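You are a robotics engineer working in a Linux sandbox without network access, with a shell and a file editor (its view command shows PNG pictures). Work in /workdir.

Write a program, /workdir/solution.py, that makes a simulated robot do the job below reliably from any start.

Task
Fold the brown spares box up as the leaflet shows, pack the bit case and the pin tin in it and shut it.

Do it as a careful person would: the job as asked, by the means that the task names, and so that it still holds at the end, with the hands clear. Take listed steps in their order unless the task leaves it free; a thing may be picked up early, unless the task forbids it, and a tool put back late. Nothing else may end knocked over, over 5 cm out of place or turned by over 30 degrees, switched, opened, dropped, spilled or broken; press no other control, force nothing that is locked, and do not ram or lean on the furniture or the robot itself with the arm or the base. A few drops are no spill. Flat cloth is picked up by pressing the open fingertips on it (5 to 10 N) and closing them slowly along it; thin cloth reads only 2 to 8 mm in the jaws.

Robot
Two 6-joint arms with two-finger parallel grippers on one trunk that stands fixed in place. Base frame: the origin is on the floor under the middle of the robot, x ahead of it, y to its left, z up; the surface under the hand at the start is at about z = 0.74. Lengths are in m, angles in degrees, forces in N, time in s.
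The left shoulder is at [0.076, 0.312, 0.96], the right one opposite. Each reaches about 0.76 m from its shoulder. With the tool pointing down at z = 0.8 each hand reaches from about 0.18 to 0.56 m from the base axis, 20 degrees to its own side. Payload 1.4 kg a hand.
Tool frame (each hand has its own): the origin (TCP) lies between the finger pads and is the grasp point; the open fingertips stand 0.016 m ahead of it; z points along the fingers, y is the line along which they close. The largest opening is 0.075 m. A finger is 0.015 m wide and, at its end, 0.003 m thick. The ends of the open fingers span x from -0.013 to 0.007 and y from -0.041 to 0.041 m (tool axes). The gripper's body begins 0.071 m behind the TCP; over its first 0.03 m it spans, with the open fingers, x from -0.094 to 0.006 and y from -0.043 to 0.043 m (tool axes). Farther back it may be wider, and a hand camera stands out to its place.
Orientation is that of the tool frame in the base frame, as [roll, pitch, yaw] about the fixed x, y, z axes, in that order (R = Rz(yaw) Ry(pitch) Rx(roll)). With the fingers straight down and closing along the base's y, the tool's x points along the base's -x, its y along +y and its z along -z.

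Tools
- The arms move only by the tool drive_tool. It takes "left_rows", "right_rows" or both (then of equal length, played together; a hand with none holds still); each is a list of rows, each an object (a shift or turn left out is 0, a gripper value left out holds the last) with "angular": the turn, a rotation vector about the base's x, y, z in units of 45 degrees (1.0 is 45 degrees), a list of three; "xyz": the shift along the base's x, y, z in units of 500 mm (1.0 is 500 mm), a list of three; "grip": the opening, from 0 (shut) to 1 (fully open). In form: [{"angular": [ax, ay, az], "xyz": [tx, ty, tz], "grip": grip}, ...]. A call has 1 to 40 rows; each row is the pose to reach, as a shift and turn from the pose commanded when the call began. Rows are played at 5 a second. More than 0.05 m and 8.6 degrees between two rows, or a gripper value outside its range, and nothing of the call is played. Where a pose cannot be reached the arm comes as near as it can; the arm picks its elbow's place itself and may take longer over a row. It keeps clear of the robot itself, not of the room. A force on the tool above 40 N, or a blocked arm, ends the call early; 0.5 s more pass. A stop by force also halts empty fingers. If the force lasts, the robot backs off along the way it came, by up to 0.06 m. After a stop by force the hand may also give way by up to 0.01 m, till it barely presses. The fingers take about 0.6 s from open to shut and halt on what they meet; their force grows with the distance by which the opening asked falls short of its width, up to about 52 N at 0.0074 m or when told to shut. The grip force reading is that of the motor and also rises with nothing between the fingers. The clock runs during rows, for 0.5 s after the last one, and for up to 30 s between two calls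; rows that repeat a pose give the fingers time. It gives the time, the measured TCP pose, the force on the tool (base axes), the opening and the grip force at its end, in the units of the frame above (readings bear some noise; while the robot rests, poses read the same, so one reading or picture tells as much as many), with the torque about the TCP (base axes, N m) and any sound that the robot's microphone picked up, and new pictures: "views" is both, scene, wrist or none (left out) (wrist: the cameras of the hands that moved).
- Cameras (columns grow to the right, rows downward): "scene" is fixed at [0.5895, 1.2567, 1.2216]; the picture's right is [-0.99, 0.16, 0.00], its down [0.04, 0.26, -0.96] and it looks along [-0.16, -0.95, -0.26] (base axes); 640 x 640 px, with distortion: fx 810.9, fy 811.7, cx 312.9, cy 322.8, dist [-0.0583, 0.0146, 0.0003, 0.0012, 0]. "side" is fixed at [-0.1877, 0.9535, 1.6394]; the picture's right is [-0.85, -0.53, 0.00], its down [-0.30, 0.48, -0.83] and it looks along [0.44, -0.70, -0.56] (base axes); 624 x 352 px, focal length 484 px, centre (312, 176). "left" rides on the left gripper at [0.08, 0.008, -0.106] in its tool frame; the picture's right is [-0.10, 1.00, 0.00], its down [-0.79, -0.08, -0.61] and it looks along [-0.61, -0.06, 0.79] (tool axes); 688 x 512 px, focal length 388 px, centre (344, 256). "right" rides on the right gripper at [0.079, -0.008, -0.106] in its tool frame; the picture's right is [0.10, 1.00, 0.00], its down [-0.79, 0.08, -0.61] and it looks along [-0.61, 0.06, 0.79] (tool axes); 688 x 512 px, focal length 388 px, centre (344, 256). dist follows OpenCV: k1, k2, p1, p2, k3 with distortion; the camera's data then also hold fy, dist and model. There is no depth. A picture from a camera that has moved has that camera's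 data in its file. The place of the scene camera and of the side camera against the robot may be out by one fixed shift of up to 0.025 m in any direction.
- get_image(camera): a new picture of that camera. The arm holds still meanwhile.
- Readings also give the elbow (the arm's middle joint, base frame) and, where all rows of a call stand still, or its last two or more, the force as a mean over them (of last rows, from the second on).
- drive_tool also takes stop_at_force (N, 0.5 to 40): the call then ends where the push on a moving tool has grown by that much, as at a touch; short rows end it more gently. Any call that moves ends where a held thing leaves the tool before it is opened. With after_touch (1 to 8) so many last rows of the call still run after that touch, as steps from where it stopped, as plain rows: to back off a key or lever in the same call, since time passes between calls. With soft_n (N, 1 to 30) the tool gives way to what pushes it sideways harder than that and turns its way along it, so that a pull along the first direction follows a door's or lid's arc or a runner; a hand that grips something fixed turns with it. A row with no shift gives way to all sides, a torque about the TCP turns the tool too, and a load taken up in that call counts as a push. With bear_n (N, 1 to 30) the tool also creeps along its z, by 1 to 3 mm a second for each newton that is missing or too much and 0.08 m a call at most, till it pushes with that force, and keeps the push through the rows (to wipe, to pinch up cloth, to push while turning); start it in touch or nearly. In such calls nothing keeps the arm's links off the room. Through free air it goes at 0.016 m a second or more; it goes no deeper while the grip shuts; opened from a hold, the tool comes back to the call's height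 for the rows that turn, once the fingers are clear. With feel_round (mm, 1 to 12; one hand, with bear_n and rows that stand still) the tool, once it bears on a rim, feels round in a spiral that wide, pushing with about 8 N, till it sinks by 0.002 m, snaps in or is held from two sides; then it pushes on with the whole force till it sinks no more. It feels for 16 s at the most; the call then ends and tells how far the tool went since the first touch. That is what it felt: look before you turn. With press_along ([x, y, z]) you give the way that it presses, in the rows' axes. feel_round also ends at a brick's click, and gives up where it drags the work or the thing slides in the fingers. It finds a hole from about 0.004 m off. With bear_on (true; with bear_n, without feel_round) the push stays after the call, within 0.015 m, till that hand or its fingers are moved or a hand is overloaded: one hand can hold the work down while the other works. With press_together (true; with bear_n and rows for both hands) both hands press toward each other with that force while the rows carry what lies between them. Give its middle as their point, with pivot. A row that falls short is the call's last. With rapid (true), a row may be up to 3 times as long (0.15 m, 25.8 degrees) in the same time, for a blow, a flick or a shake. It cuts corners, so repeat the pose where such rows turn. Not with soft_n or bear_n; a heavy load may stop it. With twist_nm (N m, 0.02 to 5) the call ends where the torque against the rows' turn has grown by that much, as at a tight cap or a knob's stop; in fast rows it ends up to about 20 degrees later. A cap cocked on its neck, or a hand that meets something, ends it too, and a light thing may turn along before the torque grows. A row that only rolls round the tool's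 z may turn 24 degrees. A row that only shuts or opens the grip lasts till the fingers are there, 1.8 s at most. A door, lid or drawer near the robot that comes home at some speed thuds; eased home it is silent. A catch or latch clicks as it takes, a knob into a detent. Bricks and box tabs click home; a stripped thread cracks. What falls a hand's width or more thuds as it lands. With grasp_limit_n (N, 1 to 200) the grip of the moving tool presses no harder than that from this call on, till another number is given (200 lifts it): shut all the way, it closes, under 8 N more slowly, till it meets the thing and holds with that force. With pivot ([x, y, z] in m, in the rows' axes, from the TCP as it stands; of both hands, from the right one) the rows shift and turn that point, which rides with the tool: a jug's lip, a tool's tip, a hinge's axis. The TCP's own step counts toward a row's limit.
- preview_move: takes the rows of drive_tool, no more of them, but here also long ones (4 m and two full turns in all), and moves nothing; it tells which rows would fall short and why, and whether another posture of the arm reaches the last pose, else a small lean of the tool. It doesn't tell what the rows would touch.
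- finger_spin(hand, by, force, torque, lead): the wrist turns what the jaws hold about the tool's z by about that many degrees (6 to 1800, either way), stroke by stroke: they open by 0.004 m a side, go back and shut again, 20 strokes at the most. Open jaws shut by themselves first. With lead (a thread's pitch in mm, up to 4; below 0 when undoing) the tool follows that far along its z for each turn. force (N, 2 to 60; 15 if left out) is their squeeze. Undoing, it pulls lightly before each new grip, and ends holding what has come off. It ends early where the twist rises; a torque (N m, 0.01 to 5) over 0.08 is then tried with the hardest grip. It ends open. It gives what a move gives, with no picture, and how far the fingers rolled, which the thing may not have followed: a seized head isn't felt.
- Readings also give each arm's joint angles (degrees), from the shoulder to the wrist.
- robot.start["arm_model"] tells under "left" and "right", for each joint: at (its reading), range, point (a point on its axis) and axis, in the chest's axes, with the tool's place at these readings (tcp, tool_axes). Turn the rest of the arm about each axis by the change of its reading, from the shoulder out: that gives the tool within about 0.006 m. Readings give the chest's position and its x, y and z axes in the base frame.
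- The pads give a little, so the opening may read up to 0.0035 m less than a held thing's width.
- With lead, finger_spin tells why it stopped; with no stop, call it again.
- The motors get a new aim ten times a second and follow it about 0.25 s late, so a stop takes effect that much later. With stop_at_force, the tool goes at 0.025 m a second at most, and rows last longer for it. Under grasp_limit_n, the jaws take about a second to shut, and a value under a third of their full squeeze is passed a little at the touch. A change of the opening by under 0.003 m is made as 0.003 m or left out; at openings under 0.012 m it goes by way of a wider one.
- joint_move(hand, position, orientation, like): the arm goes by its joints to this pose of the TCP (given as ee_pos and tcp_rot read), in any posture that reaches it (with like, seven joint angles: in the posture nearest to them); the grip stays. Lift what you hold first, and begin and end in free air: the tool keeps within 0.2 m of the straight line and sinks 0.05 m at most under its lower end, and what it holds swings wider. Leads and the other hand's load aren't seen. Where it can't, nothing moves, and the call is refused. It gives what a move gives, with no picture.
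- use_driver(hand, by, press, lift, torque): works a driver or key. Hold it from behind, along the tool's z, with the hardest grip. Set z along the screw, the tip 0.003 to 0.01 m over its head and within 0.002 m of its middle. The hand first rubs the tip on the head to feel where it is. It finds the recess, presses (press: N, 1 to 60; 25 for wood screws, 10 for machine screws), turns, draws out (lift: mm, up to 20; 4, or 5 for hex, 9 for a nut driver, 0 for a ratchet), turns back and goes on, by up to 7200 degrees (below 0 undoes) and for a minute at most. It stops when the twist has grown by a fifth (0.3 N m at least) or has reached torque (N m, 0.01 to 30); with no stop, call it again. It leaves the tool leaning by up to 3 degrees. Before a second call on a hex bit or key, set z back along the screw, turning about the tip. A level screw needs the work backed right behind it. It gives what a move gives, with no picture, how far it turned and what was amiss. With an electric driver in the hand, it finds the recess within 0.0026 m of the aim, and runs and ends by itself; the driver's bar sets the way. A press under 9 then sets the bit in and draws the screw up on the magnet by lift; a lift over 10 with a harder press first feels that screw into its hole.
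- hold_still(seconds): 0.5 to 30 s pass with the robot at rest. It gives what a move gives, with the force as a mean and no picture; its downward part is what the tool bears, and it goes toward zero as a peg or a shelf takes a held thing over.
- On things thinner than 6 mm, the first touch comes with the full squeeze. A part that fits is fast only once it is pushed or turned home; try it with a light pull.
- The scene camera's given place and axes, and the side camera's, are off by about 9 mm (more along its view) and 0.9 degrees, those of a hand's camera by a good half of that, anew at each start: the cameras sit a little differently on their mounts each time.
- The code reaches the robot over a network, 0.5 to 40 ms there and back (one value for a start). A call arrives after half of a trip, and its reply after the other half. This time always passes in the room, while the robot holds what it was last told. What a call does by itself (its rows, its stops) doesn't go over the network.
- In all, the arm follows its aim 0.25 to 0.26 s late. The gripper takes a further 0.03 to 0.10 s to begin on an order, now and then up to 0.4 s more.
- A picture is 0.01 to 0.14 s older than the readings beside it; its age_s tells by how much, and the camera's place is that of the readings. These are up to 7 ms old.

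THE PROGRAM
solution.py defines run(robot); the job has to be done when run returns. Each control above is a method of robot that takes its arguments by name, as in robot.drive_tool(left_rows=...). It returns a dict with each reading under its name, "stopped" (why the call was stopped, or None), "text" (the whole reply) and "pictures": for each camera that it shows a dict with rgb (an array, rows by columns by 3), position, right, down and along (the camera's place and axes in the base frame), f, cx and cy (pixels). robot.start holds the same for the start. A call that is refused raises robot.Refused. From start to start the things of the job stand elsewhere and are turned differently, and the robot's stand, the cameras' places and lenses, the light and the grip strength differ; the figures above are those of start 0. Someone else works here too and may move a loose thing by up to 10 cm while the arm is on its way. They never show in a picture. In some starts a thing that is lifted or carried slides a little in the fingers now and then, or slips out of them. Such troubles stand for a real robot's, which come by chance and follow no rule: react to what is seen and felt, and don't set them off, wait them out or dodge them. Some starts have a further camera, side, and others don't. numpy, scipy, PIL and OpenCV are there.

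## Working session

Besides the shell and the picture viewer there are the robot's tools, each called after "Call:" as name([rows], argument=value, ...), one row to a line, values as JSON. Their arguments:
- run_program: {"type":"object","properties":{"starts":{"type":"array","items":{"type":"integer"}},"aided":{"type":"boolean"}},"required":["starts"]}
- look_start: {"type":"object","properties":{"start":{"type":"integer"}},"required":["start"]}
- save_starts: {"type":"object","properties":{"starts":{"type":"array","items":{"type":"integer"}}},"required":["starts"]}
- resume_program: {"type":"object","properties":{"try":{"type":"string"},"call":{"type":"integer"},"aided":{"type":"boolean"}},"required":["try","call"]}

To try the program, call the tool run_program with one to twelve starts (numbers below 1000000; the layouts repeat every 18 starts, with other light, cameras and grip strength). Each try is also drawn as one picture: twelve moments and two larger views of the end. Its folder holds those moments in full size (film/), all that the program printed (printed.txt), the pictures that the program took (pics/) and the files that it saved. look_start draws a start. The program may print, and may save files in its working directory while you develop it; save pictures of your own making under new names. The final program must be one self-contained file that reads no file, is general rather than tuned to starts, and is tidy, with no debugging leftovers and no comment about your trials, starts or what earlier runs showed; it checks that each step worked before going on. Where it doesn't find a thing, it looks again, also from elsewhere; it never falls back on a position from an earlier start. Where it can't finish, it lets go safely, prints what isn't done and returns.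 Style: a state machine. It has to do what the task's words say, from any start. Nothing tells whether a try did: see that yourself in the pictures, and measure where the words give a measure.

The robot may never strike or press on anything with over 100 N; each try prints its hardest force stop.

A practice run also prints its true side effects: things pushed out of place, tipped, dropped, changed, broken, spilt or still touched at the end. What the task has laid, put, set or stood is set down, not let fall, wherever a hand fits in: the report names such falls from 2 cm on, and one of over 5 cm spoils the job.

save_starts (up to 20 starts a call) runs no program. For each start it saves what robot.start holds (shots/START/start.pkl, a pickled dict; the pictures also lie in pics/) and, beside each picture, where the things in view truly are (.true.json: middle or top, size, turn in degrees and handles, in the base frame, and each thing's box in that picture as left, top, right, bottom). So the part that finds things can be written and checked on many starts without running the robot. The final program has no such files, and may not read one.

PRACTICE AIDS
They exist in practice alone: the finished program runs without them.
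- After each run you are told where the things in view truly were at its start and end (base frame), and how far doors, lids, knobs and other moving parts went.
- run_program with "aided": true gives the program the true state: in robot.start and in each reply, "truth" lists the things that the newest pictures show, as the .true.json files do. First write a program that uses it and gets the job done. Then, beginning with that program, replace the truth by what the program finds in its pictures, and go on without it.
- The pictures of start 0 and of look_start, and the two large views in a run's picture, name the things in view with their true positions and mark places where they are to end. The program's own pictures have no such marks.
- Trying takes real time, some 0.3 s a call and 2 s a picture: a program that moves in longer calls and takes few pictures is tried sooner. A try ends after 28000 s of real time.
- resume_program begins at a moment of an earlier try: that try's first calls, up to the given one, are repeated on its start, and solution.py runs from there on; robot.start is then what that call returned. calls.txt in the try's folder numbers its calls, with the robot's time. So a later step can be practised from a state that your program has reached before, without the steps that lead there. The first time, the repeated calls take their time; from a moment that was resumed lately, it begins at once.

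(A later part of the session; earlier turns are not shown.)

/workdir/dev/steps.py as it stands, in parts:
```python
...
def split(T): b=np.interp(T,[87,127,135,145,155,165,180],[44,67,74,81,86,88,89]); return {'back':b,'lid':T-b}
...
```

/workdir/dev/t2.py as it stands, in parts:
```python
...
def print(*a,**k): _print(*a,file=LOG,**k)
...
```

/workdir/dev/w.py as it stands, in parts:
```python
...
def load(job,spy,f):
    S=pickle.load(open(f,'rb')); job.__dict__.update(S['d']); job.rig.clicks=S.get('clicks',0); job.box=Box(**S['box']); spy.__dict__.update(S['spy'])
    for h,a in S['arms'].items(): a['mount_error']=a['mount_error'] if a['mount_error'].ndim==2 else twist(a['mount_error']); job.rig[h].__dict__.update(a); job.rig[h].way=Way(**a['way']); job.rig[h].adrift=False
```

Call:
run_program(starts=[50,48,51,56,57,59], aided=true)

```text
start 50: the program ran to its end; ended at 857 s after 460 calls; force stops 0; side effects: none; picture: runs/098_start50/film.png
truly, at the start (base frame, m): brown spares box middle [0.382, 0.069, 0.741], turned -96.0 degrees; bit case middle [0.466, -0.169, 0.749], turned -170.0 degrees; brown spares box inside top [0.384, 0.069, 0.743], turned -96.0 degrees; pin tin middle [0.502, 0.244, 0.749], turned 4.0 degrees; box leaflet middle [0.461, -0.44, 0.873], turned -85.0 degrees; brown spares box left front ear middle [0.31, 0.191, 0.741], turned to -0.0 degrees (shut 90.0, open 0.0); brown spares box left side middle [0.395, 0.181, 0.741], turned to 0.0 degrees (shut 90.0, open 0.0)
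truly, at the end (base frame, m): brown spares box middle [0.344, 0.103, 0.741], turned -84.0 degrees; bit case middle [0.466, -0.169, 0.749], turned -170.0 degrees; brown spares box inside top [0.345, 0.103, 0.743], turned -84.0 degrees; pin tin middle [0.361, 0.369, 0.749], turned 4.0 degrees; brown spares box right lid wing middle [0.448, 0.026, 0.83], turned to 90.5 degrees (shut 90.0, open 0.0); brown spares box right side middle [0.353, 0.011, 0.763], turned to 88.6 degrees (shut 90.0, open 0.0); brown spares box right back ear middle [0.408, 0.041, 0.763], turned to 92.1 degrees (shut 90.0, open 0.0); brown spares box lid flap middle [0.456, 0.114, 0.889], turned to 62.0 degrees (shut 90.0, open 0.0); brown spares box right front ear middle [0.292, 0.032, 0.764], turned to 89.5 degrees (shut 90.0, open 0.0); brown spares box left lid wing middle [0.43, 0.198, 0.83], turned to 92.2 degrees (shut 90.0, open 0.0); brown spares box left side middle [0.334, 0.194, 0.763], turned to 89.4 degrees (shut 90.0, open 0.0); brown spares box lid middle [0.453, 0.114, 0.823], turned to 35.7 degrees (shut 90.0, open 0.0); box leaflet middle [0.461, -0.44, 0.873], turned -85.0 degrees; brown spares box left front ear middle [0.279, 0.161, 0.763], turned to 89.5 degrees (shut 90.0, open 0.0); brown spares box back wall middle [0.422, 0.111, 0.755], turned to 38.9 degrees (shut 90.0, open 0.0); brown spares box wall top middle [0.285, 0.097, 0.785], turned to 77.6 degrees (shut 90.0, open 0.0)
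truly, parts that move: brown spares box left front ear turns from 90 (shut) to 0 (open) degrees: -0 at the start, -1.7 to 150.3 on the way, 89.5 at the end; brown spares box left side turns from 90 (shut) to 0 (open) degrees: 0 at the start, -0.1 to 135.2 on the way, 89.4 at the end; brown spares box inner wall turns from 90 (shut) to 0 (open) degrees: 0 at the start, 0 to 109.3 on the way, 101.2 at the end; brown spares box wall top turns from 90 (shut) to 0 (open) degrees: -0 at the start, -0 to 87.2 on the way, 77.6 at the end; brown spares box front wall turns from 90 (shut) to 0 (open) degrees: -0 at the start, -0 to 91.4 on the way, 89.5 at the end; brown spares box left back ear turns from 90 (shut) to 0 (open) degrees: 0 at the start, -1.7 to 163 on the way, 91.4 at the end; brown spares box right front ear turns from 90 (shut) to 0 (open) degrees: -0 at the start, -2.7 to 157.6 on the way, 89.5 at the end; brown spares box right side turns from 90 (shut) to 0 (open) degrees: 0 at the start, -0.1 to 135.7 on the way, 88.6 at the end
calls 460 real 1393 troubles 8   trouble: no steady view of the bit case

start 48: the program ran to its end; ended at 773 s after 366 calls; force stops 0; side effects: none; picture: runs/098_start48/film.png
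truly, at the start (base frame, m): brown spares box middle [0.295, 0.058, 0.741], turned -96.0 degrees; bit case middle [0.466, -0.145, 0.749], turned 157.0 degrees; brown spares box inside top [0.297, 0.058, 0.743], turned -96.0 degrees; pin tin middle [0.35, 0.321, 0.749], turned 86.0 degrees; box leaflet middle [0.426, -0.421, 0.873], turned -83.0 degrees; brown spares box left side middle [0.307, 0.17, 0.741], turned to 0.0 degrees (shut 90.0, open 0.0); brown spares box left back ear middle [0.389, 0.162, 0.741], turned to 0.0 degrees (shut 90.0, open 0.0); brown spares box left front ear middle [0.222, 0.179, 0.741], turned to -0.0 degrees (shut 90.0, open 0.0); brown spares box left lid wing middle [0.469, 0.143, 0.741], turned to 0.0 degrees (shut 90.0, open 0.0); brown spares box back wall middle [0.378, 0.049, 0.741], turned to -0.0 degrees (shut 90.0, open 0.0); brown spares box front wall middle [0.212, 0.066, 0.741], turned to -0.0 degrees (shut 90.0, open 0.0); brown spares box wall top middle [0.188, 0.069, 0.741], turned to -0.0 degrees (shut 90.0, open 0.0); brown spares box inner wall middle [0.163, 0.072, 0.741], turned to 0.0 degrees (shut 90.0, open 0.0); brown spares box lid middle [0.456, 0.041, 0.741], turned to -0.0 degrees (shut 90.0, open 0.0); brown spares box lid flap middle [0.529, 0.034, 0.741], turned to 0.0 degrees (shut 90.0, open 0.0); brown spares box right side middle [0.284, -0.055, 0.741], turned to 0.0 degrees (shut 90.0, open 0.0)
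truly, at the end (base frame, m): brown spares box middle [0.333, 0.108, 0.741], turned -81.0 degrees; bit case middle [0.34, 0.076, 0.752], turned -170.0 degrees; brown spares box inside top [0.334, 0.108, 0.743], turned -81.0 degrees; pin tin middle [0.332, 0.148, 0.752], turned 8.0 degrees; box leaflet middle [0.43, -0.434, 0.873], turned -84.0 degrees; brown spares box left side middle [0.319, 0.198, 0.763], turned to 91.1 degrees (shut 90.0, open 0.0); brown spares box left lid wing middle [0.324, 0.195, 0.767], turned to 90.8 degrees (shut 90.0, open 0.0); brown spares box left front ear middle [0.265, 0.163, 0.762], turned to 89.6 degrees (shut 90.0, open 0.0); brown spares box left back ear middle [0.38, 0.183, 0.762], turned to 89.4 degrees (shut 90.0, open 0.0); brown spares box wall top middle [0.275, 0.099, 0.785], turned to 79.3 degrees (shut 90.0, open 0.0); brown spares box lid middle [0.34, 0.109, 0.782], turned to 94.9 degrees (shut 90.0, open 0.0); brown spares box inner wall middle [0.279, 0.1, 0.765], turned to 99.5 degrees (shut 90.0, open 0.0); brown spares box front wall middle [0.272, 0.099, 0.763], turned to 89.4 degrees (shut 90.0, open 0.0); brown spares box lid flap middle [0.283, 0.101, 0.763], turned to 84.7 degrees (shut 90.0, open 0.0); brown spares box back wall middle [0.395, 0.118, 0.763], turned to 87.2 degrees (shut 90.0, open 0.0); brown spares box right front ear middle [0.285, 0.036, 0.763], turned to 89.5 degrees (shut 90.0, open 0.0)
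truly, parts that move: brown spares box left side turns from 90 (shut) to 0 (open) degrees: 0 at the start, -0.1 to 135.3 on the way, 91.1 at the end; brown spares box left back ear turns from 90 (shut) to 0 (open) degrees: 0 at the start, -1.9 to 161.9 on the way, 89.4 at the end; brown spares box left front ear turns from 90 (shut) to 0 (open) degrees: -0 at the start, -1.9 to 152.1 on the way, 89.6 at the end; brown spares box left lid wing turns from 90 (shut) to 0 (open) degrees: 0 at the start, -1 to 167.1 on the way, 90.8 at the end; brown spares box back wall turns from 90 (shut) to 0 (open) degrees: -0 at the start, -0.7 to 89.8 on the way, 87.2 at the end; brown spares box front wall turns from 90 (shut) to 0 (open) degrees: -0 at the start, -0 to 91.1 on the way, 89.4 at the end; brown spares box wall top turns from 90 (shut) to 0 (open) degrees: -0 at the start, -0 to 89.8 on the way, 79.3 at the end; brown spares box inner wall turns from 90 (shut) to 0 (open) degrees: 0 at the start, 0 to 109.2 on the way, 99.5 at the end
calls 366 real 1337 troubles 0 The box is folded, packed and shut.

start 51: the program ran to its end; ended at 655 s after 332 calls; force stops 0; side effects: none; picture: runs/098_start51/film.png
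truly, at the start (base frame, m): brown spares box middle [0.307, 0.058, 0.741], turned -107.0 degrees; bit case middle [0.552, -0.122, 0.749], turned -91.0 degrees; brown spares box inside top [0.308, 0.058, 0.743], turned -107.0 degrees; pin tin middle [0.388, 0.241, 0.749], turned 177.0 degrees; box leaflet middle [0.431, -0.417, 0.873], turned -104.0 degrees; brown spares box left side middle [0.339, 0.167, 0.741], turned to 0.0 degrees (shut 90.0, open 0.0); brown spares box left front ear middle [0.257, 0.191, 0.741], turned to -0.0 degrees (shut 90.0, open 0.0); brown spares box left back ear middle [0.418, 0.143, 0.741], turned to 0.0 degrees (shut 90.0, open 0.0); brown spares box front wall middle [0.227, 0.082, 0.741], turned to -0.0 degrees (shut 90.0, open 0.0); brown spares box wall top middle [0.203, 0.089, 0.741], turned to -0.0 degrees (shut 90.0, open 0.0); brown spares box inner wall middle [0.18, 0.096, 0.741], turned to 0.0 degrees (shut 90.0, open 0.0); brown spares box back wall middle [0.387, 0.034, 0.741], turned to -0.0 degrees (shut 90.0, open 0.0); brown spares box left lid wing middle [0.493, 0.11, 0.741], turned to 0.0 degrees (shut 90.0, open 0.0); brown spares box lid middle [0.461, 0.012, 0.741], turned to -0.0 degrees (shut 90.0, open 0.0); brown spares box right front ear middle [0.193, -0.025, 0.741], turned to -0.0 degrees (shut 90.0, open 0.0); brown spares box right side middle [0.274, -0.05, 0.741], turned to 0.0 degrees (shut 90.0, open 0.0)
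truly, at the end (base frame, m): brown spares box middle [0.397, 0.072, 0.742], turned -90.0 degrees; bit case middle [0.526, -0.144, 0.749], turned -91.0 degrees; brown spares box inside top [0.398, 0.072, 0.743], turned -90.0 degrees; pin tin middle [0.361, 0.367, 0.749], turned -169.0 degrees; box leaflet middle [0.431, -0.417, 0.873], turned -104.0 degrees; brown spares box left front ear middle [0.338, 0.142, 0.768], turned to 87.2 degrees (shut 90.0, open 0.0); brown spares box left side middle [0.397, 0.168, 0.763], turned to 77.8 degrees (shut 90.0, open 0.0); brown spares box inner wall middle [0.283, 0.073, 0.78], turned to -37.6 degrees (shut 90.0, open 0.0); brown spares box wall top middle [0.306, 0.073, 0.778], turned to -14.9 degrees (shut 90.0, open 0.0); brown spares box front wall middle [0.322, 0.072, 0.759], turned to 53.0 degrees (shut 90.0, open 0.0); brown spares box left back ear middle [0.455, 0.144, 0.768], turned to 91.0 degrees (shut 90.0, open 0.0); brown spares box right front ear middle [0.336, 0.003, 0.768], turned to 86.4 degrees (shut 90.0, open 0.0); brown spares box right side middle [0.396, -0.024, 0.763], turned to 77.8 degrees (shut 90.0, open 0.0); brown spares box back wall middle [0.48, 0.071, 0.742], turned to -0.1 degrees (shut 90.0, open 0.0); brown spares box left lid wing middle [0.561, 0.174, 0.742], turned to 0.2 degrees (shut 90.0, open 0.0)
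truly, parts that move: brown spares box left side turns from 90 (shut) to 0 (open) degrees: 0 at the start, -0.1 to 135.1 on the way, 77.8 at the end; brown spares box left front ear turns from 90 (shut) to 0 (open) degrees: -0 at the start, -1.7 to 154.5 on the way, 87.2 at the end; brown spares box left back ear turns from 90 (shut) to 0 (open) degrees: 0 at the start, -1.6 to 161.8 on the way, 91 at the end; brown spares box front wall turns from 90 (shut) to 0 (open) degrees: -0 at the start, -0 to 93.7 on the way, 53 at the end; brown spares box wall top turns from 90 (shut) to 0 (open) degrees: -0 at the start, -43.5 to -0 on the way, -14.9 at the end; brown spares box inner wall turns from 90 (shut) to 0 (open) degrees: 0 at the start, -97 to 0 on the way, -37.6 at the end; brown spares box back wall turns from 90 (shut) to 0 (open) degrees: -0 at the start, -0.3 to 1.1 on the way, -0.1 at the end; brown spares box left lid wing turns from 90 (shut) to 0 (open) degrees: 0 at the start, 0 to 0.2 on the way, 0.2 at the end
calls 332 real 1085 troubles 5 Not done: fold the front up; roll the front over until its tabs click; fold the back up; crease the lid; fold the left wing in; fold the right wing in; fold the flap in; pack the bit case; pack the pi

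start 56: the program ran to its end; ended at 801 s after 414 calls; force stops 1, the hardest at 40 N; side effects: none; picture: runs/098_start56/film.png
truly, at the start (base frame, m): brown spares box middle [0.296, -0.055, 0.741], turned -71.0 degrees; bit case middle [0.367, -0.245, 0.749], turned 76.0 degrees; brown spares box inside top [0.298, -0.054, 0.743], turned -71.0 degrees; pin tin middle [0.408, 0.18, 0.749], turned 64.0 degrees; brown spares box left side middle [0.259, 0.052, 0.741], turned to 0.0 degrees (shut 90.0, open 0.0); brown spares box right side middle [0.333, -0.162, 0.741], turned to 0.0 degrees (shut 90.0, open 0.0); brown spares box left back ear middle [0.337, 0.079, 0.741], turned to 0.0 degrees (shut 90.0, open 0.0); brown spares box right back ear middle [0.411, -0.134, 0.741], turned to 0.0 degrees (shut 90.0, open 0.0); brown spares box left front ear middle [0.179, 0.024, 0.741], turned to -0.0 degrees (shut 90.0, open 0.0); brown spares box right front ear middle [0.252, -0.189, 0.741], turned to -0.0 degrees (shut 90.0, open 0.0); brown spares box back wall middle [0.375, -0.028, 0.741], turned to -0.0 degrees (shut 90.0, open 0.0); brown spares box front wall middle [0.217, -0.082, 0.741], turned to -0.0 degrees (shut 90.0, open 0.0); brown spares box wall top middle [0.194, -0.09, 0.741], turned to -0.0 degrees (shut 90.0, open 0.0); brown spares box left lid wing middle [0.418, 0.096, 0.741], turned to 0.0 degrees (shut 90.0, open 0.0); brown spares box right lid wing middle [0.484, -0.098, 0.741], turned to 0.0 degrees (shut 90.0, open 0.0); brown spares box inner wall middle [0.171, -0.098, 0.741], turned to 0.0 degrees (shut 90.0, open 0.0)
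truly, at the end (base frame, m): brown spares box middle [0.22, 0.093, 0.741], turned -88.0 degrees; bit case middle [0.234, 0.06, 0.752], turned 3.0 degrees; brown spares box inside top [0.221, 0.093, 0.743], turned -88.0 degrees; pin tin middle [0.232, 0.132, 0.752], turned 2.0 degrees; brown spares box lid flap middle [0.315, 0.096, 0.886], turned to 72.7 degrees (shut 90.0, open 0.0); brown spares box left lid wing middle [0.308, 0.193, 0.828], turned to 52.8 degrees (shut 90.0, open 0.0); brown spares box right lid wing middle [0.311, 0.01, 0.828], turned to 92.2 degrees (shut 90.0, open 0.0); brown spares box right side middle [0.223, 0.001, 0.763], turned to 88.6 degrees (shut 90.0, open 0.0); brown spares box lid middle [0.323, 0.097, 0.823], turned to 45.4 degrees (shut 90.0, open 0.0); brown spares box left side middle [0.217, 0.185, 0.763], turned to 88.5 degrees (shut 90.0, open 0.0); brown spares box right front ear middle [0.164, 0.026, 0.764], turned to 89.5 degrees (shut 90.0, open 0.0); brown spares box wall top middle [0.161, 0.091, 0.785], turned to 78.5 degrees (shut 90.0, open 0.0); brown spares box left front ear middle [0.159, 0.156, 0.764], turned to 89.5 degrees (shut 90.0, open 0.0); brown spares box left back ear middle [0.275, 0.163, 0.764], turned to 91.2 degrees (shut 90.0, open 0.0); brown spares box right back ear middle [0.28, 0.027, 0.763], turned to 91.5 degrees (shut 90.0, open 0.0); brown spares box inner wall middle [0.165, 0.091, 0.765], turned to 100.3 degrees (shut 90.0, open 0.0)
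truly, parts that move: brown spares box left side turns from 90 (shut) to 0 (open) degrees: 0 at the start, 0 to 135.3 on the way, 88.5 at the end; brown spares box right side turns from 90 (shut) to 0 (open) degrees: 0 at the start, 0 to 136.3 on the way, 88.6 at the end; brown spares box left back ear turns from 90 (shut) to 0 (open) degrees: 0 at the start, -2 to 163 on the way, 91.2 at the end; brown spares box right back ear turns from 90 (shut) to 0 (open) degrees: 0 at the start, -4 to 162.1 on the way, 91.5 at the end; brown spares box left front ear turns from 90 (shut) to 0 (open) degrees: -0 at the start, -2 to 152.4 on the way, 89.5 at the end; brown spares box right front ear turns from 90 (shut) to 0 (open) degrees: -0 at the start, -4 to 149.4 on the way, 89.5 at the end; brown spares box back wall turns from 90 (shut) to 0 (open) degrees: -0 at the start, -0.7 to 81.9 on the way, 36.7 at the end; brown spares box front wall turns from 90 (shut) to 0 (open) degrees: -0 at the start, -0 to 90.8 on the way, 89.4 at the end
calls 414 real 1308 troubles 8   trouble: the box is out of reach

start 57: the program ran to its end; ended at 726 s after 346 calls; force stops 0; side effects: none; picture: runs/098_start57/film.png
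truly, at the start (base frame, m): brown spares box middle [0.297, 0.082, 0.741], turned -94.0 degrees; bit case middle [0.298, -0.153, 0.749], turned -121.0 degrees; brown spares box inside top [0.299, 0.082, 0.743], turned -94.0 degrees; pin tin middle [0.485, 0.367, 0.749], turned 105.0 degrees; brown spares box left back ear middle [0.388, 0.189, 0.741], turned to 0.0 degrees (shut 90.0, open 0.0); brown spares box left side middle [0.305, 0.195, 0.741], turned to 0.0 degrees (shut 90.0, open 0.0); brown spares box right side middle [0.289, -0.031, 0.741], turned to 0.0 degrees (shut 90.0, open 0.0); brown spares box right front ear middle [0.204, -0.025, 0.741], turned to -0.0 degrees (shut 90.0, open 0.0); brown spares box right back ear middle [0.371, -0.037, 0.741], turned to 0.0 degrees (shut 90.0, open 0.0); brown spares box left lid wing middle [0.468, 0.173, 0.741], turned to 0.0 degrees (shut 90.0, open 0.0); brown spares box left front ear middle [0.22, 0.201, 0.741], turned to -0.0 degrees (shut 90.0, open 0.0); brown spares box front wall middle [0.214, 0.088, 0.741], turned to -0.0 degrees (shut 90.0, open 0.0); brown spares box wall top middle [0.189, 0.09, 0.741], turned to -0.0 degrees (shut 90.0, open 0.0); brown spares box back wall middle [0.38, 0.076, 0.741], turned to -0.0 degrees (shut 90.0, open 0.0); brown spares box inner wall middle [0.165, 0.092, 0.741], turned to 0.0 degrees (shut 90.0, open 0.0); brown spares box right lid wing middle [0.453, -0.032, 0.741], turned to 0.0 degrees (shut 90.0, open 0.0)
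truly, at the end (base frame, m): brown spares box middle [0.332, 0.1, 0.741], turned -84.0 degrees; bit case middle [0.339, 0.067, 0.752], turned -173.0 degrees; brown spares box inside top [0.334, 0.1, 0.743], turned -84.0 degrees; pin tin middle [0.331, 0.137, 0.752], turned 5.0 degrees; brown spares box left side middle [0.322, 0.191, 0.763], turned to 90.8 degrees (shut 90.0, open 0.0); brown spares box left lid wing middle [0.328, 0.186, 0.767], turned to 93.3 degrees (shut 90.0, open 0.0); brown spares box left front ear middle [0.267, 0.158, 0.763], turned to 89.6 degrees (shut 90.0, open 0.0); brown spares box wall top middle [0.274, 0.094, 0.785], turned to 78.8 degrees (shut 90.0, open 0.0); brown spares box left back ear middle [0.383, 0.173, 0.763], turned to 89.4 degrees (shut 90.0, open 0.0); brown spares box lid middle [0.339, 0.101, 0.782], turned to 94.8 degrees (shut 90.0, open 0.0); brown spares box inner wall middle [0.278, 0.094, 0.765], turned to 100.1 degrees (shut 90.0, open 0.0); brown spares box front wall middle [0.271, 0.093, 0.763], turned to 89.4 degrees (shut 90.0, open 0.0); brown spares box lid flap middle [0.282, 0.095, 0.763], turned to 84.7 degrees (shut 90.0, open 0.0); box leaflet middle [0.53, -0.413, 0.873], turned -95.0 degrees; brown spares box back wall middle [0.394, 0.107, 0.763], turned to 87.2 degrees (shut 90.0, open 0.0); brown spares box right front ear middle [0.281, 0.03, 0.763], turned to 89.5 degrees (shut 90.0, open 0.0)
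truly, parts that move: brown spares box left back ear turns from 90 (shut) to 0 (open) degrees: 0 at the start, -1.7 to 160.7 on the way, 89.4 at the end; brown spares box left side turns from 90 (shut) to 0 (open) degrees: 0 at the start, 0 to 135.1 on the way, 90.8 at the end; brown spares box right side turns from 90 (shut) to 0 (open) degrees: 0 at the start, 0 to 135.9 on the way, 89.5 at the end; brown spares box right front ear turns from 90 (shut) to 0 (open) degrees: -0 at the start, -3.2 to 153.1 on the way, 89.5 at the end; brown spares box right back ear turns from 90 (shut) to 0 (open) degrees: 0 at the start, -3.1 to 161.3 on the way, 89.7 at the end; brown spares box left lid wing turns from 90 (shut) to 0 (open) degrees: 0 at the start, -0.9 to 168.7 on the way, 93.3 at the end; brown spares box left front ear turns from 90 (shut) to 0 (open) degrees: -0 at the start, -1.7 to 152.7 on the way, 89.6 at the end; brown spares box front wall turns from 90 (shut) to 0 (open) degrees: -0 at the start, -0 to 91.7 on the way, 89.4 at the end
calls 346 real 1296 troubles 0 The box is folded, packed and shut.

start 59: the program ran to its end; ended at 934 s after 440 calls; force stops 0; side effects: none; picture: runs/098_start59/film.png
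truly, at the start (base frame, m): brown spares box middle [0.348, -0.004, 0.741], turned -66.0 degrees; bit case middle [0.534, -0.186, 0.749], turned 158.0 degrees; brown spares box inside top [0.35, -0.003, 0.743], turned -66.0 degrees; pin tin middle [0.512, 0.21, 0.749], turned -118.0 degrees; box leaflet middle [0.539, -0.505, 0.873], turned -90.0 degrees; brown spares box right front ear middle [0.317, -0.142, 0.741], turned to -0.0 degrees (shut 90.0, open 0.0); brown spares box left back ear middle [0.377, 0.133, 0.741], turned to 0.0 degrees (shut 90.0, open 0.0); brown spares box left lid wing middle [0.455, 0.157, 0.741], turned to 0.0 degrees (shut 90.0, open 0.0); brown spares box left side middle [0.302, 0.099, 0.741], turned to 0.0 degrees (shut 90.0, open 0.0)
truly, at the end (base frame, m): brown spares box middle [0.329, 0.102, 0.741], turned -83.0 degrees; bit case middle [0.345, 0.071, 0.752], turned -175.0 degrees; brown spares box inside top [0.331, 0.102, 0.743], turned -83.0 degrees; pin tin middle [0.348, 0.141, 0.752], turned -172.0 degrees; brown spares box left side middle [0.318, 0.192, 0.763], turned to 91.6 degrees (shut 90.0, open 0.0); brown spares box left front ear middle [0.263, 0.158, 0.762], turned to 89.6 degrees (shut 90.0, open 0.0); brown spares box left lid wing middle [0.431, 0.205, 0.817], turned to 83.8 degrees (shut 90.0, open 0.0); brown spares box left back ear middle [0.379, 0.176, 0.762], turned to 90.1 degrees (shut 90.0, open 0.0); brown spares box wall top middle [0.271, 0.095, 0.786], turned to 73.5 degrees (shut 90.0, open 0.0); brown spares box inner wall middle [0.275, 0.095, 0.765], turned to 105.2 degrees (shut 90.0, open 0.0); brown spares box front wall middle [0.268, 0.094, 0.763], turned to 89.6 degrees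 (shut 90.0, open 0.0); brown spares box lid flap middle [0.468, 0.12, 0.871], turned to 68.7 degrees (shut 90.0, open 0.0); brown spares box lid middle [0.455, 0.118, 0.807], turned to 43.3 degrees (shut 90.0, open 0.0); brown spares box back wall middle [0.411, 0.113, 0.749], turned to 20.6 degrees (shut 90.0, open 0.0); brown spares box right front ear middle [0.28, 0.03, 0.764], turned to 89.6 degrees (shut 90.0, open 0.0); box leaflet middle [0.539, -0.505, 0.873], turned -90.0 degrees
truly, parts that move: brown spares box right front ear turns from 90 (shut) to 0 (open) degrees: -0 at the start, -3.3 to 156 on the way, 89.6 at the end; brown spares box left back ear turns from 90 (shut) to 0 (open) degrees: 0 at the start, -1.9 to 161.5 on the way, 90.1 at the end; brown spares box left lid wing turns from 90 (shut) to 0 (open) degrees: 0 at the start, -0.2 to 165.1 on the way, 83.8 at the end; brown spares box left side turns from 90 (shut) to 0 (open) degrees: 0 at the start, 0 to 135.3 on the way, 91.6 at the end; brown spares box right side turns from 90 (shut) to 0 (open) degrees: 0 at the start, 0 to 136 on the way, 88.5 at the end; brown spares box left front ear turns from 90 (shut) to 0 (open) degrees: -0 at the start, -1.9 to 152.2 on the way, 89.6 at the end; brown spares box inner wall turns from 90 (shut) to 0 (open) degrees: 0 at the start, 0 to 108.6 on the way, 105.2 at the end; brown spares box wall top turns from 90 (shut) to 0 (open) degrees: -0 at the start, -0 to 86.9 on the way, 73.5 at the end
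calls 439 real 1466 troubles 5 Not done: fold the back up; shut the lid
```

```bash
cd /workdir; cat > dev/lg.sh <<'E'
cd /workdir; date; for r in $(ls -d runs/*|tail -${1:-1}); do echo "--- $r"; grep -v -E '^  #[0-9]* ([lr] \[|[a-z]*=| *box|t=)|refine|^==|heard: click|^off' $r/log.txt | cut -c1-${2:-140} | sed -E 's/^(cal rms [0-9.]+ mean [0-9.]+ [0-9]+).*/\1/; s/ the / /g; s/^fold //; s/ out of way//; s/ over until.*//; s/put box in place/put/' | tr '\n' ';' | sed 's/;  /\n  /g'; echo; done
E
sh dev/lg.sh 6 170
```

```text
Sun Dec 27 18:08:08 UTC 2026
--- runs/098_start48
find blank;cal rms 1.00 mean 0.78 18;put;move pin tin;lift left side;left side up;lift right side;right side up;left ears in;right ears in
  #143 >> None ['the right forearm leant on something, up to 6 N'];front up;roll front;put;back up;crease lid;left wing in;right wing in;flap in;pack bit case;pack bit case;pack pin tin;shut lid;The box is folded, packed and shut.;
--- runs/098_start50
find blank;cal rms 1.16 mean 0.82 18;put;move pin tin;lift left side;left side up;lift right side;right side up;left ears in;right ears in;front up;roll front;put;back up;crease lid;left wing in;right wing in;flap in;pack bit case
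  trouble: no steady view of bit case;pack bit case
  trouble: no steady view of bit case;pack bit case
  trouble: no steady view of bit case;pack bit case
  trouble: no steady view of bit case;pack bit case
  trouble: no steady view of bit case;pack bit case
  trouble: no steady view of bit case;pack bit case
  trouble: no steady view of bit case;pack bit case
  trouble: no steady view of bit case;
--- runs/098_start51
find blank;cal rms 1.00 mean 0.76 17;move bit case;put;move pin tin;put;lift left side;left side up;lift right side;right side up;left ears in;right ears in;front up;roll front
  trouble: front has not rolled over;put;roll front
  trouble: front has not rolled over;put;front up;front up;front up;put;Not done: fold front up; roll front;
--- runs/098_start56
find blank;cal rms 0.95 mean 0.78 17;move pin tin
  #61 >> stopped in row 2 (left hand): force on tool passed its limit at 40 N (the readings are from after stop); commanded pose is now measured one [
  trouble: stopped in row 2 (left hand): force on tool passed its limit at 40 N (the readings are from after stop); commanded pose is now measured one;put;lift left side;left side up;lift right side;right side up;left ears in;right ears in;front up;roll front;put;back up;crease lid;left wing in
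  #260 >> None ['left hand out of reach, approached as far as arm can: row 25 (row 25: arm would meet other arm; short by 0.003 m and 6.0 degrees)']
  trouble: left hand fell short;put;right wing in;flap in;pack bit case;pack pin tin;shut lid
  #356 >> stopped in row 11 (right hand): held thing left tool; commanded pose is now measured one [];move bit case
  trouble: no way to take bit case;put
  trouble: box is out of reach;put
  trouble: box is out of reach;put
  trouble: box is out of reach;put
  trouble: box is out of reach;put
  trouble: box is out of reach;
--- runs/098_start57
find blank;cal rms 0.95 mean 0.71 18;put;move pin tin;lift left side;left side up;lift right side;right side up;left ears in;right ears in;front up;roll front;put;back up;crease lid;left wing in;right wing in;flap in;pack bit case;pack pin tin;shut lid;The box is folded, packed and shut.;
--- runs/098_start59
find blank;cal rms 1.09 mean 0.82 18;move pin tin;put;lift left side;left side up;lift right side;right side up;left ears in;right ears in;front up;roll front;put;back up;crease lid;left wing in;right wing in;flap in;pack bit case;pack pin tin;shut lid
  #341 >> stopped in row 4 (right hand): held thing left tool; commanded pose is now measured one []
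  trouble: refused: row 1 steps farther than a row can; nothing moved;put;shut lid
  #369 >> stopped in row 4 (right hand): held thing left tool; commanded pose is now measured one [];put;back up;back up;back up;Not done: fold back up; shut lid;
```

```bash
cd /workdir; echo 59; sed -n '/^pack the pin tin/,$p' runs/098_start59/log.txt | cut -c1-175 | grep -v refine | head -42; echo 56;  sed -n '/^fold the left wing/,/^move the bit/p' runs/098_start56/log.txt | cut -c1-200 | grep -v refine
```

```text
59
pack the pin tin
  #333 t=694 saw [340.1 104.2] 7.0 box[-2 -0 -0]  
== #333 t=694 real=1181 bc [348.1  65.4] err[-2.8  4.7] 1 pt [337.5 137.2] err[-3.1  3.7] -0
shut the lid
  #337 l [-58.1  78.6  46.7] F[-2  2 16] w4.1/3  box[-2 -0 -0]
  #338 r [ 10.1  -4.9 108.2] F[2 0 2] w71.8/1 l=53 box[-2 -0 -0]
  #339 r [  7.9  -4.3 108. ] F[2 0 3] w71.8/1 bw=80 box[-4 1 -0]
  #340 r [  6.   -3.6 106.9] F[ 1 -2  4] w71.8/1  box[-5 1 -0]
  #341 >> stopped in row 4 (right hand): the held thing left the tool; the commanded pose is now the measured one []
  #341 r [ 30.6   2.8 123.6] F[0 0 0] w37.3/2 bw=62 l=44 lf=103 box[-29 8 -0]
  #341 r [ 30.6   2.8 123.6] F[0 0 0] w37.3/2  box[-29 8 -0]
  trouble: refused: row 1 steps farther than a row can; nothing moved
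  #343 lf=62 box[-29 8 -0]
  #346 bw=59 l=43 box[-29 9 -0]
  #347 bw=50 l=39 box[-29 8 -1]
  #348 bw=45 l=37 box[-30 8 -1]
  #350 t=731 saw [311.6 107.1] 5.1 box[-2 1 1] back=45/45 lid=38/37 flap=62/62 
== #350 t=731 real=1244 bc [322.3  68.1] err[-1.   5.4] -1 pt [311.4 149.4] err[-2. -5.] -1
put the box in place
  #356 l [-5.8 85.4 23.3] F[-1  0  1] w2.2/54  box[25 -5 2]
  #361 t=752 saw [338.9 105.2] 7.2 box[-2 -0 -1]  
== #361 t=752 real=1273 bc [352.1  64.5] err[-2.7  5.5] -1 pt [340.  137.4] err[-3.6  3.6] -1
shut the lid
  #365 l [-58.   79.5  46.5] F[-2  0 17] w5.4/2  box[-2 -0 -1]
  #366 r [  9.4  -4.4 108.8] F[1 1 2] w72.9/0 l=54 box[-2 -0 -1]
  #367 r [  7.2  -3.3 108.3] F[2 0 3] w72.9/1 bw=80 box[-5 -0 -1]
  #368 r [  5.9  -2.9 106.9] F[ 2 -1  3] w72.9/1  box[-5 -0 -1]
  #369 >> stopped in row 4 (right hand): the held thing left the tool; the commanded pose is now the measured one []
  #369 r [ 28.4   2.5 122.6] F[-1 -1  0] w38.1/2 bw=62 l=45 lf=101 box[-29 8 -2]
  #370 r [  2.9   0.9 113.9] F[2 0 7] w33.5/22 l [48.9 -2.3 34.5] F[1 1 0] w0.0/42 bw=54 l=66 lf=127 box[-47 8 -6]
  #371 r [-23.5   0.2  50.2] F[2 1 6] w41.8/0 l [58.1 -5.9 33.5] F[ 0  0 -1] w0.0/41 bw=0 llw=84 l=82 lf=93 rbe=82 box[-138 11 -2]
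  #373 bw=34 l=53 lf=69 box[-140 9 -2]
  #374 bw=22 l=44 box[-140 7 -4]
  #379 t=796 saw [200.9  97.4] 3.4 box[-2 -2 0] back=22/22 lid=44/44 flap=66/69 
== #379 t=796 real=1324 bc [205.8  67.7] err[-0.1 -5.5] -1 pt [215.9 138.4] err[-1.2 -6.1] -1
put the box in place
  #385 l [151.3  91.4  23. ] F[-1  0  0] w2.2/54  box[136 -1 3]
  #390 t=820 saw [339.  105.1] 7.3 box[-3 -0 -1]  
== #390 t=820 real=1344 bc [347.6  68.4] err[-2.7  4.4] -0 pt [353.5 138.9] err[-3.2  4.2] 0
fold the back up
  #394 bw=20 iw=103 box[-8 -1 -2]
  #395 r [-66.9 -50.8  19. ] F[-1  0  1] w9.5/12  box[-8 -1 -2]
56
fold the left wing in
  #255 bw=37 l=36 box[-3 1 0]
  #256 bw=42 l=32 box[-5 3 0] t27
  #260 >> None ['left hand out of reach, approached as far as the arm can: row 25 (row 25: the arm would meet the other arm; short by 0.003 m and 6.0 degrees)']
  #260 llw=130 lf=-6 box[-20 3 -1] t26
  trouble: the left hand fell short
  #262 llw=99 lf=-1 box[-12 -1 -2] t26
  #263 llw=68 box[-13 -0 -1] t26
  #265 bw=46 l=38 box[-33 -2 -13]
  #269 t=540 saw [311.4  96.1] -4.8 box[1 -1 -0] back=48/46 lid=36/38 lw=96/68 
== #269 t=540 real=926 bc [ 362.8 -232.2] err[9.3 2.3] 0 pt [344.6 373.8] err[-0.5  5.8] 2
put the box in place
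  #273 bw=41 llw=69 l=57 box[3 -0 -0] t13
  #274 llw=68 l=38 box[2 -2 -0]
  #275 l [ 1.6 96.6 25.5] F[-1  0  2] w2.1/57  box[30 9 12]
  #280 t=561 saw [341.4 102.8] 6.6 box[1 -1 0]  
== #280 t=561 real=957 bc [ 362.8 -232.2] err[9.3 2.3] 0 pt [343.9 374.9] err[-0.9  7.1] 0
fold the right wing in
  #284 bw=45 box[-3 -1 0]
  #285 bw=48 l=36 box[-1 -0 0] t15
  #289 lf=-5 rlw=137 box[-10 -1 0] t15
  #290 lf=-0 rlw=77 box[-8 1 0] t15
  #292 r [ 95.8 -60.5 108.3] F[ 0 -4  0] w10.0/2 l [ 94.3 -58.5 106.5] F[ 0  3 -1] w2.2/57 rlw=166 box[-6 1 0] t15
  #293 rlw=94 box[-6 1 0] t15
  #294 bw=45 l=38 box[-3 -2 -1]
  #298 t=608 saw [340.5 101.3] 6.4 box[1 -0 -1] back=45/45 lid=38/38 rw=97/94 
== #298 t=608 real=1069 bc [ 362.8 -232.2] err[9.3 2.3] 0 pt [344.2 374.1] err[-0.8  6.2] -1
fold the flap in
  #302 iw=101 box[-2 0 -1]
  #303 r [-58.8 -48.   23. ] F[ 0 -1  0] w9.2/17  box[0 2 -1]
  #304 r [-66.7 -52.5  21.8] F[0 1 5] w9.2/17  box[-4 -3 -1] t11
  #308 r [-62.2 -54.9  20.2] F[-1  0  9] w9.2/18 bw=21 l=31 lf=112 box[-2 -4 -1]
  #309 bw=41 l=39 lf=63 box[-2 -4 -1]
  #315 t=643 saw [337.5 102.4] 6.4 box[1 -1 -1] back=40/41 lid=41/39 flap=64/63 
== #315 t=643 real=1122 bc [ 362.8 -232.2] err[9.3 2.3] 0 pt [344.1 374.2] err[-0.9  6.3] 0
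pack the bit case
  #331 t=669 saw [337.7 100.9] 5.7 box[1 0 0]  
== #331 t=669 real=1146 bc [337.8  67.2] err[-0.6 -2. ] -0 pt [347.2 373.8] err[2.  5.2] 1
pack the pin tin
  #347 t=695 saw [337.3 102.7] 6.5 box[1 -2 -1]  
== #347 t=695 real=1172 bc [337.5  74.1] err[-0.1  4.9] -1 pt [330.5 146.5] err[-1.4  5.4] -1
shut the lid
  #351 l [-57.3  80.2  46.9] F[-1  1 18] w4.2/3  box[1 -2 -1]
  #352 r [  8.4  -5.9 107.9] F[ 2 -1  1] w71.8/1 l=56 box[1 -2 -1]
  #353 r [  4.4  -3.5 105.8] F[ 1 -1  2] w71.8/1 bw=80 llw=65 box[-4 0 -1]
  #354 r [ -1.8  -2.8 101. ] F[3 0 1] w71.8/1 bw=82 llw=53 l=58 box[-6 0 -1]
  #355 r [ 11.8   0.9 113.2] F[1 0 4] w41.0/9 bw=68 ls=88 l=53 lf=105 box[-22 6 -3]
  #356 >> stopped in row 11 (right hand): the held thing left the tool; the commanded pose is now the measured one []
  #357 r [  0.5   1.9 107.5] F[ 0 -1  6] w31.0/5 l [53.3 -3.  34. ] F[ 1 -1  0] w0.0/40 l=61 lf=132 rbe=97 box[-26 8 -4]
  #358 r [-12.7   4.   59.2] F[ 2 -1  5] w41.6/3 l [57.4 -3.6 33.5] F[1 0 0] w0.0/41 bw=14 l=82 lf=86 rbe=92 rlw=92 box[-110 13 -2]
  #360 bw=43 l=47 lf=73 box[-120 8 -5]
  #361 bw=37 l=45 box[-120 8 -5]
  #363 t=737 saw [225.3  97.8] 2.0 box[-8 -1 -0] back=44/37 lid=40/45 flap=65/73 
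== #363 t=737 real=1248 bc [337.5  74.1] err[106.7   5.3] 3 pt [228.5 133.2] err[-1.1 -2.5] -0
move the bit case out of the way
```

```bash
cd /workdir; echo 51; sed -n '/^fold the front up/,$p' runs/098_start51/log.txt | cut -c1-165 | grep -v refine | head -34; echo 56; sed -n '/^move the pin tin/,/^put/p' runs/098_start56/log.txt | cut -c1-200 | head -8; echo 57; sed -n '/^shut/,$p' runs/098_start57/log.txt | cut -c1-175
```

```text
51
fold the front up
  #186 rs=83 box[-1 2 1]
  #187 rs=65 box[-0 5 1] t5
  #189 rs=85 box[-1 2 1] t2
  #190 rs=78 box[-1 2 1] t2
  #194 r [-19.1 -29.3  -1. ] F[ 0 -1 26] w0.0/41 fw=25 box[-2 2 1]
  #195 l [-74.3  82.2  49.8] F[-4  4 -3] w75.1/1 fw=91 lfe=90 ls=87 rfe=90 box[2 -1 -1]
  #196 fw=47 lfe=87 ls=78 rfe=86 box[3 -1 -1]
  #200 t=399 saw [388.2  76. ] -3.1 box[0 1 0] front=48/47 
== #200 t=399 real=629 bc [ 518.2 -139.7] err[ 0.2 -0.7] 1 pt [349.  375.3] err[ 0.1 -5.2] -1
roll the front over until its tabs click
  #204 rs=83 box[-0 2 0]
  #205 r [ 27.4 -95.1  16.5] F[-2  0  1] w2.0/54  box[6 1 3]
  #206 r [ 13.8 -93.3  13.7] F[-1 -2 11] w2.0/54 rs=88 box[-2 1 1]
  #208 t=411 saw [394.1  74.5] 0.8 box[-1 1 1] rs=91/88 front=48/47 
  #210 fw=20 iw=-3 wt=-3 box[3 -0 -1]
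  #211 l [-125.7   49.1   51.9] F[-14   1   8] w0.0/40 fw=35 box[10 -1 -4]
  #212 l [-93.5  46.4  57. ] F[-13   2   8] w49.3/0 fw=92 iw=-42 lfe=96 rfe=112 wt=-44 box[11 -1 -4]
  #213 l [-84.4  45.8  18.1] F[-5 -3  0] w50.0/0 iw=-97 lfe=90 rfe=92 wt=-39 box[10 -1 -4]
  trouble: the front has not rolled over
  #215 fw=72 iw=-90 lfe=87 rfe=88 wt=-34 box[10 -1 -4]
  #216 fw=50 iw=-44 rfe=86 wt=-16 box[10 -1 -4]
  #218 rs=78 box[9 -2 -3]
  #222 t=434 saw [403.8  72.5] -2.7 box[-0 0 0] front=46/50 top=3/-16 inner=7/-44 ls=79/77 rs=84/78 
== #222 t=434 real=717 bc [ 520.5 -137.7] err[-1.8  1.6] 2 pt [348.8 378.1] err[-0.3 -8. ] -0
put the box in place
  #228 l [-32.5  96.1  22.8] F[1 0 0] w2.0/53 ls=79 box[-18 4 3]
  #233 t=455 saw [385.5  75.4] 0.1 box[1 2 0]  
== #233 t=455 real=754 bc [ 520.5 -137.7] err[-1.8  1.6] 2 pt [349.9 376.2] err[-1.  -5.9] 0
roll the front over until its tabs click
  #237 ls=78 rs=84 box[-0 3 0]
  #238 r [ 22.4 -94.2  18.1] F[0 0 2] w2.0/54  box[7 2 0]
  #239 r [ 11.7 -92.   15.9] F[-4 -2 12] w2.0/54 rs=88 box[-3 3 1]
  #241 t=466 saw [392.7  76.3] 1.0 box[-0 1 0] rs=93/88 front=51/50 
56
move the pin tin out of the way
  #61 >> stopped in row 2 (left hand): the force on the tool passed its limit at 40 N (the readings are from after the stop); the commanded pose is now the measured one []
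  trouble: stopped in row 2 (left hand): the force on the tool passed its limit at 40 N (the readings are from after the stop); the commanded pose is now the measured one
   refine 434 0.98
  #71 t=99 saw [292.1 -51. ] 19.0 box[0 -1 -0]  
== #71 t=99 real=151 bc [ 362.1 -238.9] err[2.7 1.4] -0 pt [344.3 377.7] err[0.1 9.8] 1
put the box in place
57
shut the lid
  #334 l [-57.6  80.3  47.1] F[ 0 -1 16] w5.1/2  box[-0 -0 -0]
  #335 r [ -1.1  -5.8 102.9] F[1 0 1] w71.8/1 l=58 box[-0 -0 -0]
  #336 r [-7.3 -6.  97.1] F[2 1 0] w71.8/0 bw=85 l=62 box[-0 -0 -0]
  #337 r [-16.1  -6.3  88.9] F[1 1 1] w71.8/0 bw=89 l=64 box[-0 -0 -0]
  #338 r [-17.8  -7.1  92.2] F[-3 -3  2] w40.2/0 bw=85 l=67 lf=63 box[-6 -0 -1]
  #339 r [-24.9  -6.2  70.9] F[-2  0  2] w32.0/1 l [65.7 -5.7 33.5] F[2 0 0] w0.0/39 l=83 lf=104 rbe=89 rlw=93 box[-1 -1 -1]
  #340 r [-27.7  -7.5  47.1] F[1 1 2] w41.3/0 l [64.4 -4.5 33.9] F[0 0 0] w0.0/38 bw=88 l=94 lf=85 box[-4 -1 -0]
   refine 313 1.0
  #345 t=721 saw [336.9 103.8] 6.4 box[0 0 -0] back=87/87 lid=91/95 flap=87/85 
The box is folded, packed and shut.
```

```bash
cd /workdir; sed -n '/^crease/,/^pack/p' runs/098_start59/log.txt | cut -c1-165 | grep -v -E 'refine|^==' ; python3 - <<'E'
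import pickle,glob
for r in sorted(glob.glob('/workdir/runs/09[0248]_*')):
    L=open(r+'/log.txt').read().split('\n')
    i=[k for k,l in enumerate(L) if l.startswith('shut')]
    if not i: continue
    n=L[i[0]-1].split()[1][1:]
    S=pickle.load(open(f'{r}/state{n}.pkl','rb')); T=S['spy']['truth']
    print(r[-11:],n,{k:round(T['B '+k]['now']) for k in('left lid wing','right lid wing','left side','right side','left back ear','right back ear','back wall','lid','lid flap')}.values(),[round(S['box']['angles'][k]) for k in('left wing','right wing')])
    for l in L[i[0]+2:i[0]+5]: print('   ',l[:90])
E
```

```text
crease the lid
  #235 r [-55.3 -48.5  23.1] F[-1  0  1] w9.2/16  box[1 4 1]
  #236 r [-65.3 -51.6  21.3] F[-3 -2  6] w9.2/16  box[-6 0 1] t23
  #239 l=8 box[-4 -1 1] t22
  #240 l [115.1 107.5 112.5] F[-1 -2  5] w2.2/54 r [-58.8 -53.9  20.7] F[ 1  0 10] w9.2/16 bw=55 iw=100 l=18 box[1 -1 1]
  #241 l [ 73.7 107.5 104.4] F[0 0 2] w2.2/54 l=70 box[1 -1 1]
  #242 bw=38 llw=-0 l=38 box[1 -1 1]
  #243 l=36 box[1 -1 1]
  #248 t=506 saw [342.5 103.5] 6.8 box[-2 1 1] back=39/38 lid=36/36 
fold the left wing in
  #253 bw=44 l=32 box[-4 2 1] t24
  #257 llw=136 lf=-5 box[-15 2 -0] t24
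  #258 llw=77 lf=0 box[-14 1 -0] t24
  #260 l [110.3  59.6 100.2] F[-1  3  1] w10.3/2 r [109.7  57.6  99.5] F[-1 -3  0] w2.2/54 llw=165 box[-11 -0 -0] t23
  #261 llw=93 box[-7 0 -0] t24
  #262 bw=42 box[-5 3 1]
  #266 t=555 saw [344.2 106.8] 6.5 box[-1 -0 1] back=43/42 lid=32/32 lw=102/93 
fold the right wing in
  #270 bw=40 llw=88 l=35 box[-8 3 -2] t2
  #271 bw=44 l=31 box[-8 4 -2] t25
  #274 rlw=-2 box[-12 2 -2] t25
  #275 llw=85 lf=-6 rlw=134 box[-19 -1 0] t24
  #276 lf=-0 rlw=75 box[-17 2 0] t24
  #278 r [107.  -60.8 103.2] F[-1 -4  0] w9.5/2 l [108.1 -54.2  98.8] F[ 0  4 -1] w2.4/54 rlw=163 box[-12 5 -1] t24
  #279 rlw=92 box[-11 4 -1] t24
  #280 bw=42 l=33 box[-8 -0 -1] t2
  #284 t=604 saw [344.1 107. ] 6.5 box[-1 1 0] back=43/42 lid=32/33 rw=91/92 
fold the flap in
  #289 r [-61.5 -51.3  23.6] F[0 0 0] w9.2/14  box[-5 -1 0]
  #290 r [-64.1 -50.7  22.9] F[1 0 2] w9.2/14  box[-3 -1 -0] t12
  #294 r [-58.3 -53.6  21.6] F[ 0  0 10] w9.2/14 bw=23 lf=109 box[-1 -1 -0]
  #295 bw=39 l=36 lf=62 box[-1 -1 -0]
  #297 wt=78 box[-2 -1 -0]
  #301 t=640 saw [340.8 104.3] 6.9 box[-2 -0 -0] back=40/39 lid=35/36 flap=63/62 
pack the bit case
090_start11 416 dict_values([91, 94, 89, 88, 91, 91, 42, 36, 60]) [98, 97]
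      #421 r [ -0.4  -5.  101.7] F[1 0 0] w74.6/0 l=57 box[1 -2 -1]
      #422 r [-4.8 -5.6 98.2] F[2 0 0] w71.7/0 bw=87 box[-0 -2 -1]
      #423 r [-13.3  -5.9  89.4] F[1 0 0] w71.7/0 bw=91 l=62 box[-0 -2 -1]
092_start33 369 dict_values([91, 94, 88, 88, 90, 91, 39, 35, 61]) [91, 91]
      #374 r [ -0.7  -4.6 102.4] F[1 0 1] w74.5/0 l=56 box[-1 0 -0]
      #375 r [-7.1 -5.8 96.9] F[1 1 2] w74.5/0 bw=87 box[-2 0 1]
      #376 r [-15.2  -6.4  88.3] F[1 0 0] w74.5/0 bw=90 l=62 box[-2 0 1]
094_start54 394 dict_values([91, 95, 90, 88, 90, 90, 41, 36, 52]) [94, 102]
      #399 r [  0.4  -5.1 103.1] F[1 0 0] w74.5/0 l=56 box[-1 -1 -0]
      #400 r [-6.9 -5.9 97. ] F[1 0 0] w74.5/0 bw=86 l=58 box[-1 -1 -0]
      #401 r [-15.   -5.7  89.2] F[2 0 0] w74.5/0 bw=90 l=61 box[-1 -1 -0]
098_start48 350 dict_values([91, 92, 91, 89, 91, 92, 39, 35, 62]) [100, 96]
      #355 r [ -0.6  -5.9 102.4] F[2 1 1] w71.8/0 l=56 box[-4 0 1]
      #356 r [-7.1 -6.5 97.6] F[1 1 0] w71.5/0 bw=86 l=58 box[-6 1 2]
      #357 r [-15.7  -6.9  89.4] F[1 1 0] w71.8/1 bw=90 l=61 box[-6 1 2]
098_start56 347 dict_values([68, 94, 92, 89, 91, 91, 41, 39, 63]) [96, 97]
      #352 r [  8.4  -5.9 107.9] F[ 2 -1  1] w71.8/1 l=56 box[1 -2 -1]
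      #353 r [  4.4  -3.5 105.8] F[ 1 -1  2] w71.8/1 bw=80 llw=65 box[-4 0 -1]
      #354 r [ -1.8  -2.8 101. ] F[3 0 1] w71.8/1 bw=82 llw=53 l=58 box[-6 0 -1]
098_start57 330 dict_values([93, 94, 91, 89, 90, 91, 38, 35, 61]) [97, 90]
      #335 r [ -1.1  -5.8 102.9] F[1 0 1] w71.8/1 l=58 box[-0 -0 -0]
      #336 r [-7.3 -6.  97.1] F[2 1 0] w71.8/0 bw=85 l=62 box[-0 -0 -0]
      #337 r [-16.1  -6.3  88.9] F[1 1 1] w71.8/0 bw=89 l=64 box[-0 -0 -0]
098_start59 333 dict_values([85, 92, 91, 89, 90, 92, 39, 36, 62]) [102, 91]
      #338 r [ 10.1  -4.9 108.2] F[2 0 2] w71.8/1 l=53 box[-2 -0 -0]
      #339 r [  7.9  -4.3 108. ] F[2 0 3] w71.8/1 bw=80 box[-4 1 -0]
      #340 r [  6.   -3.6 106.9] F[ 1 -2  4] w71.8/1  box[-5 1 -0]
```

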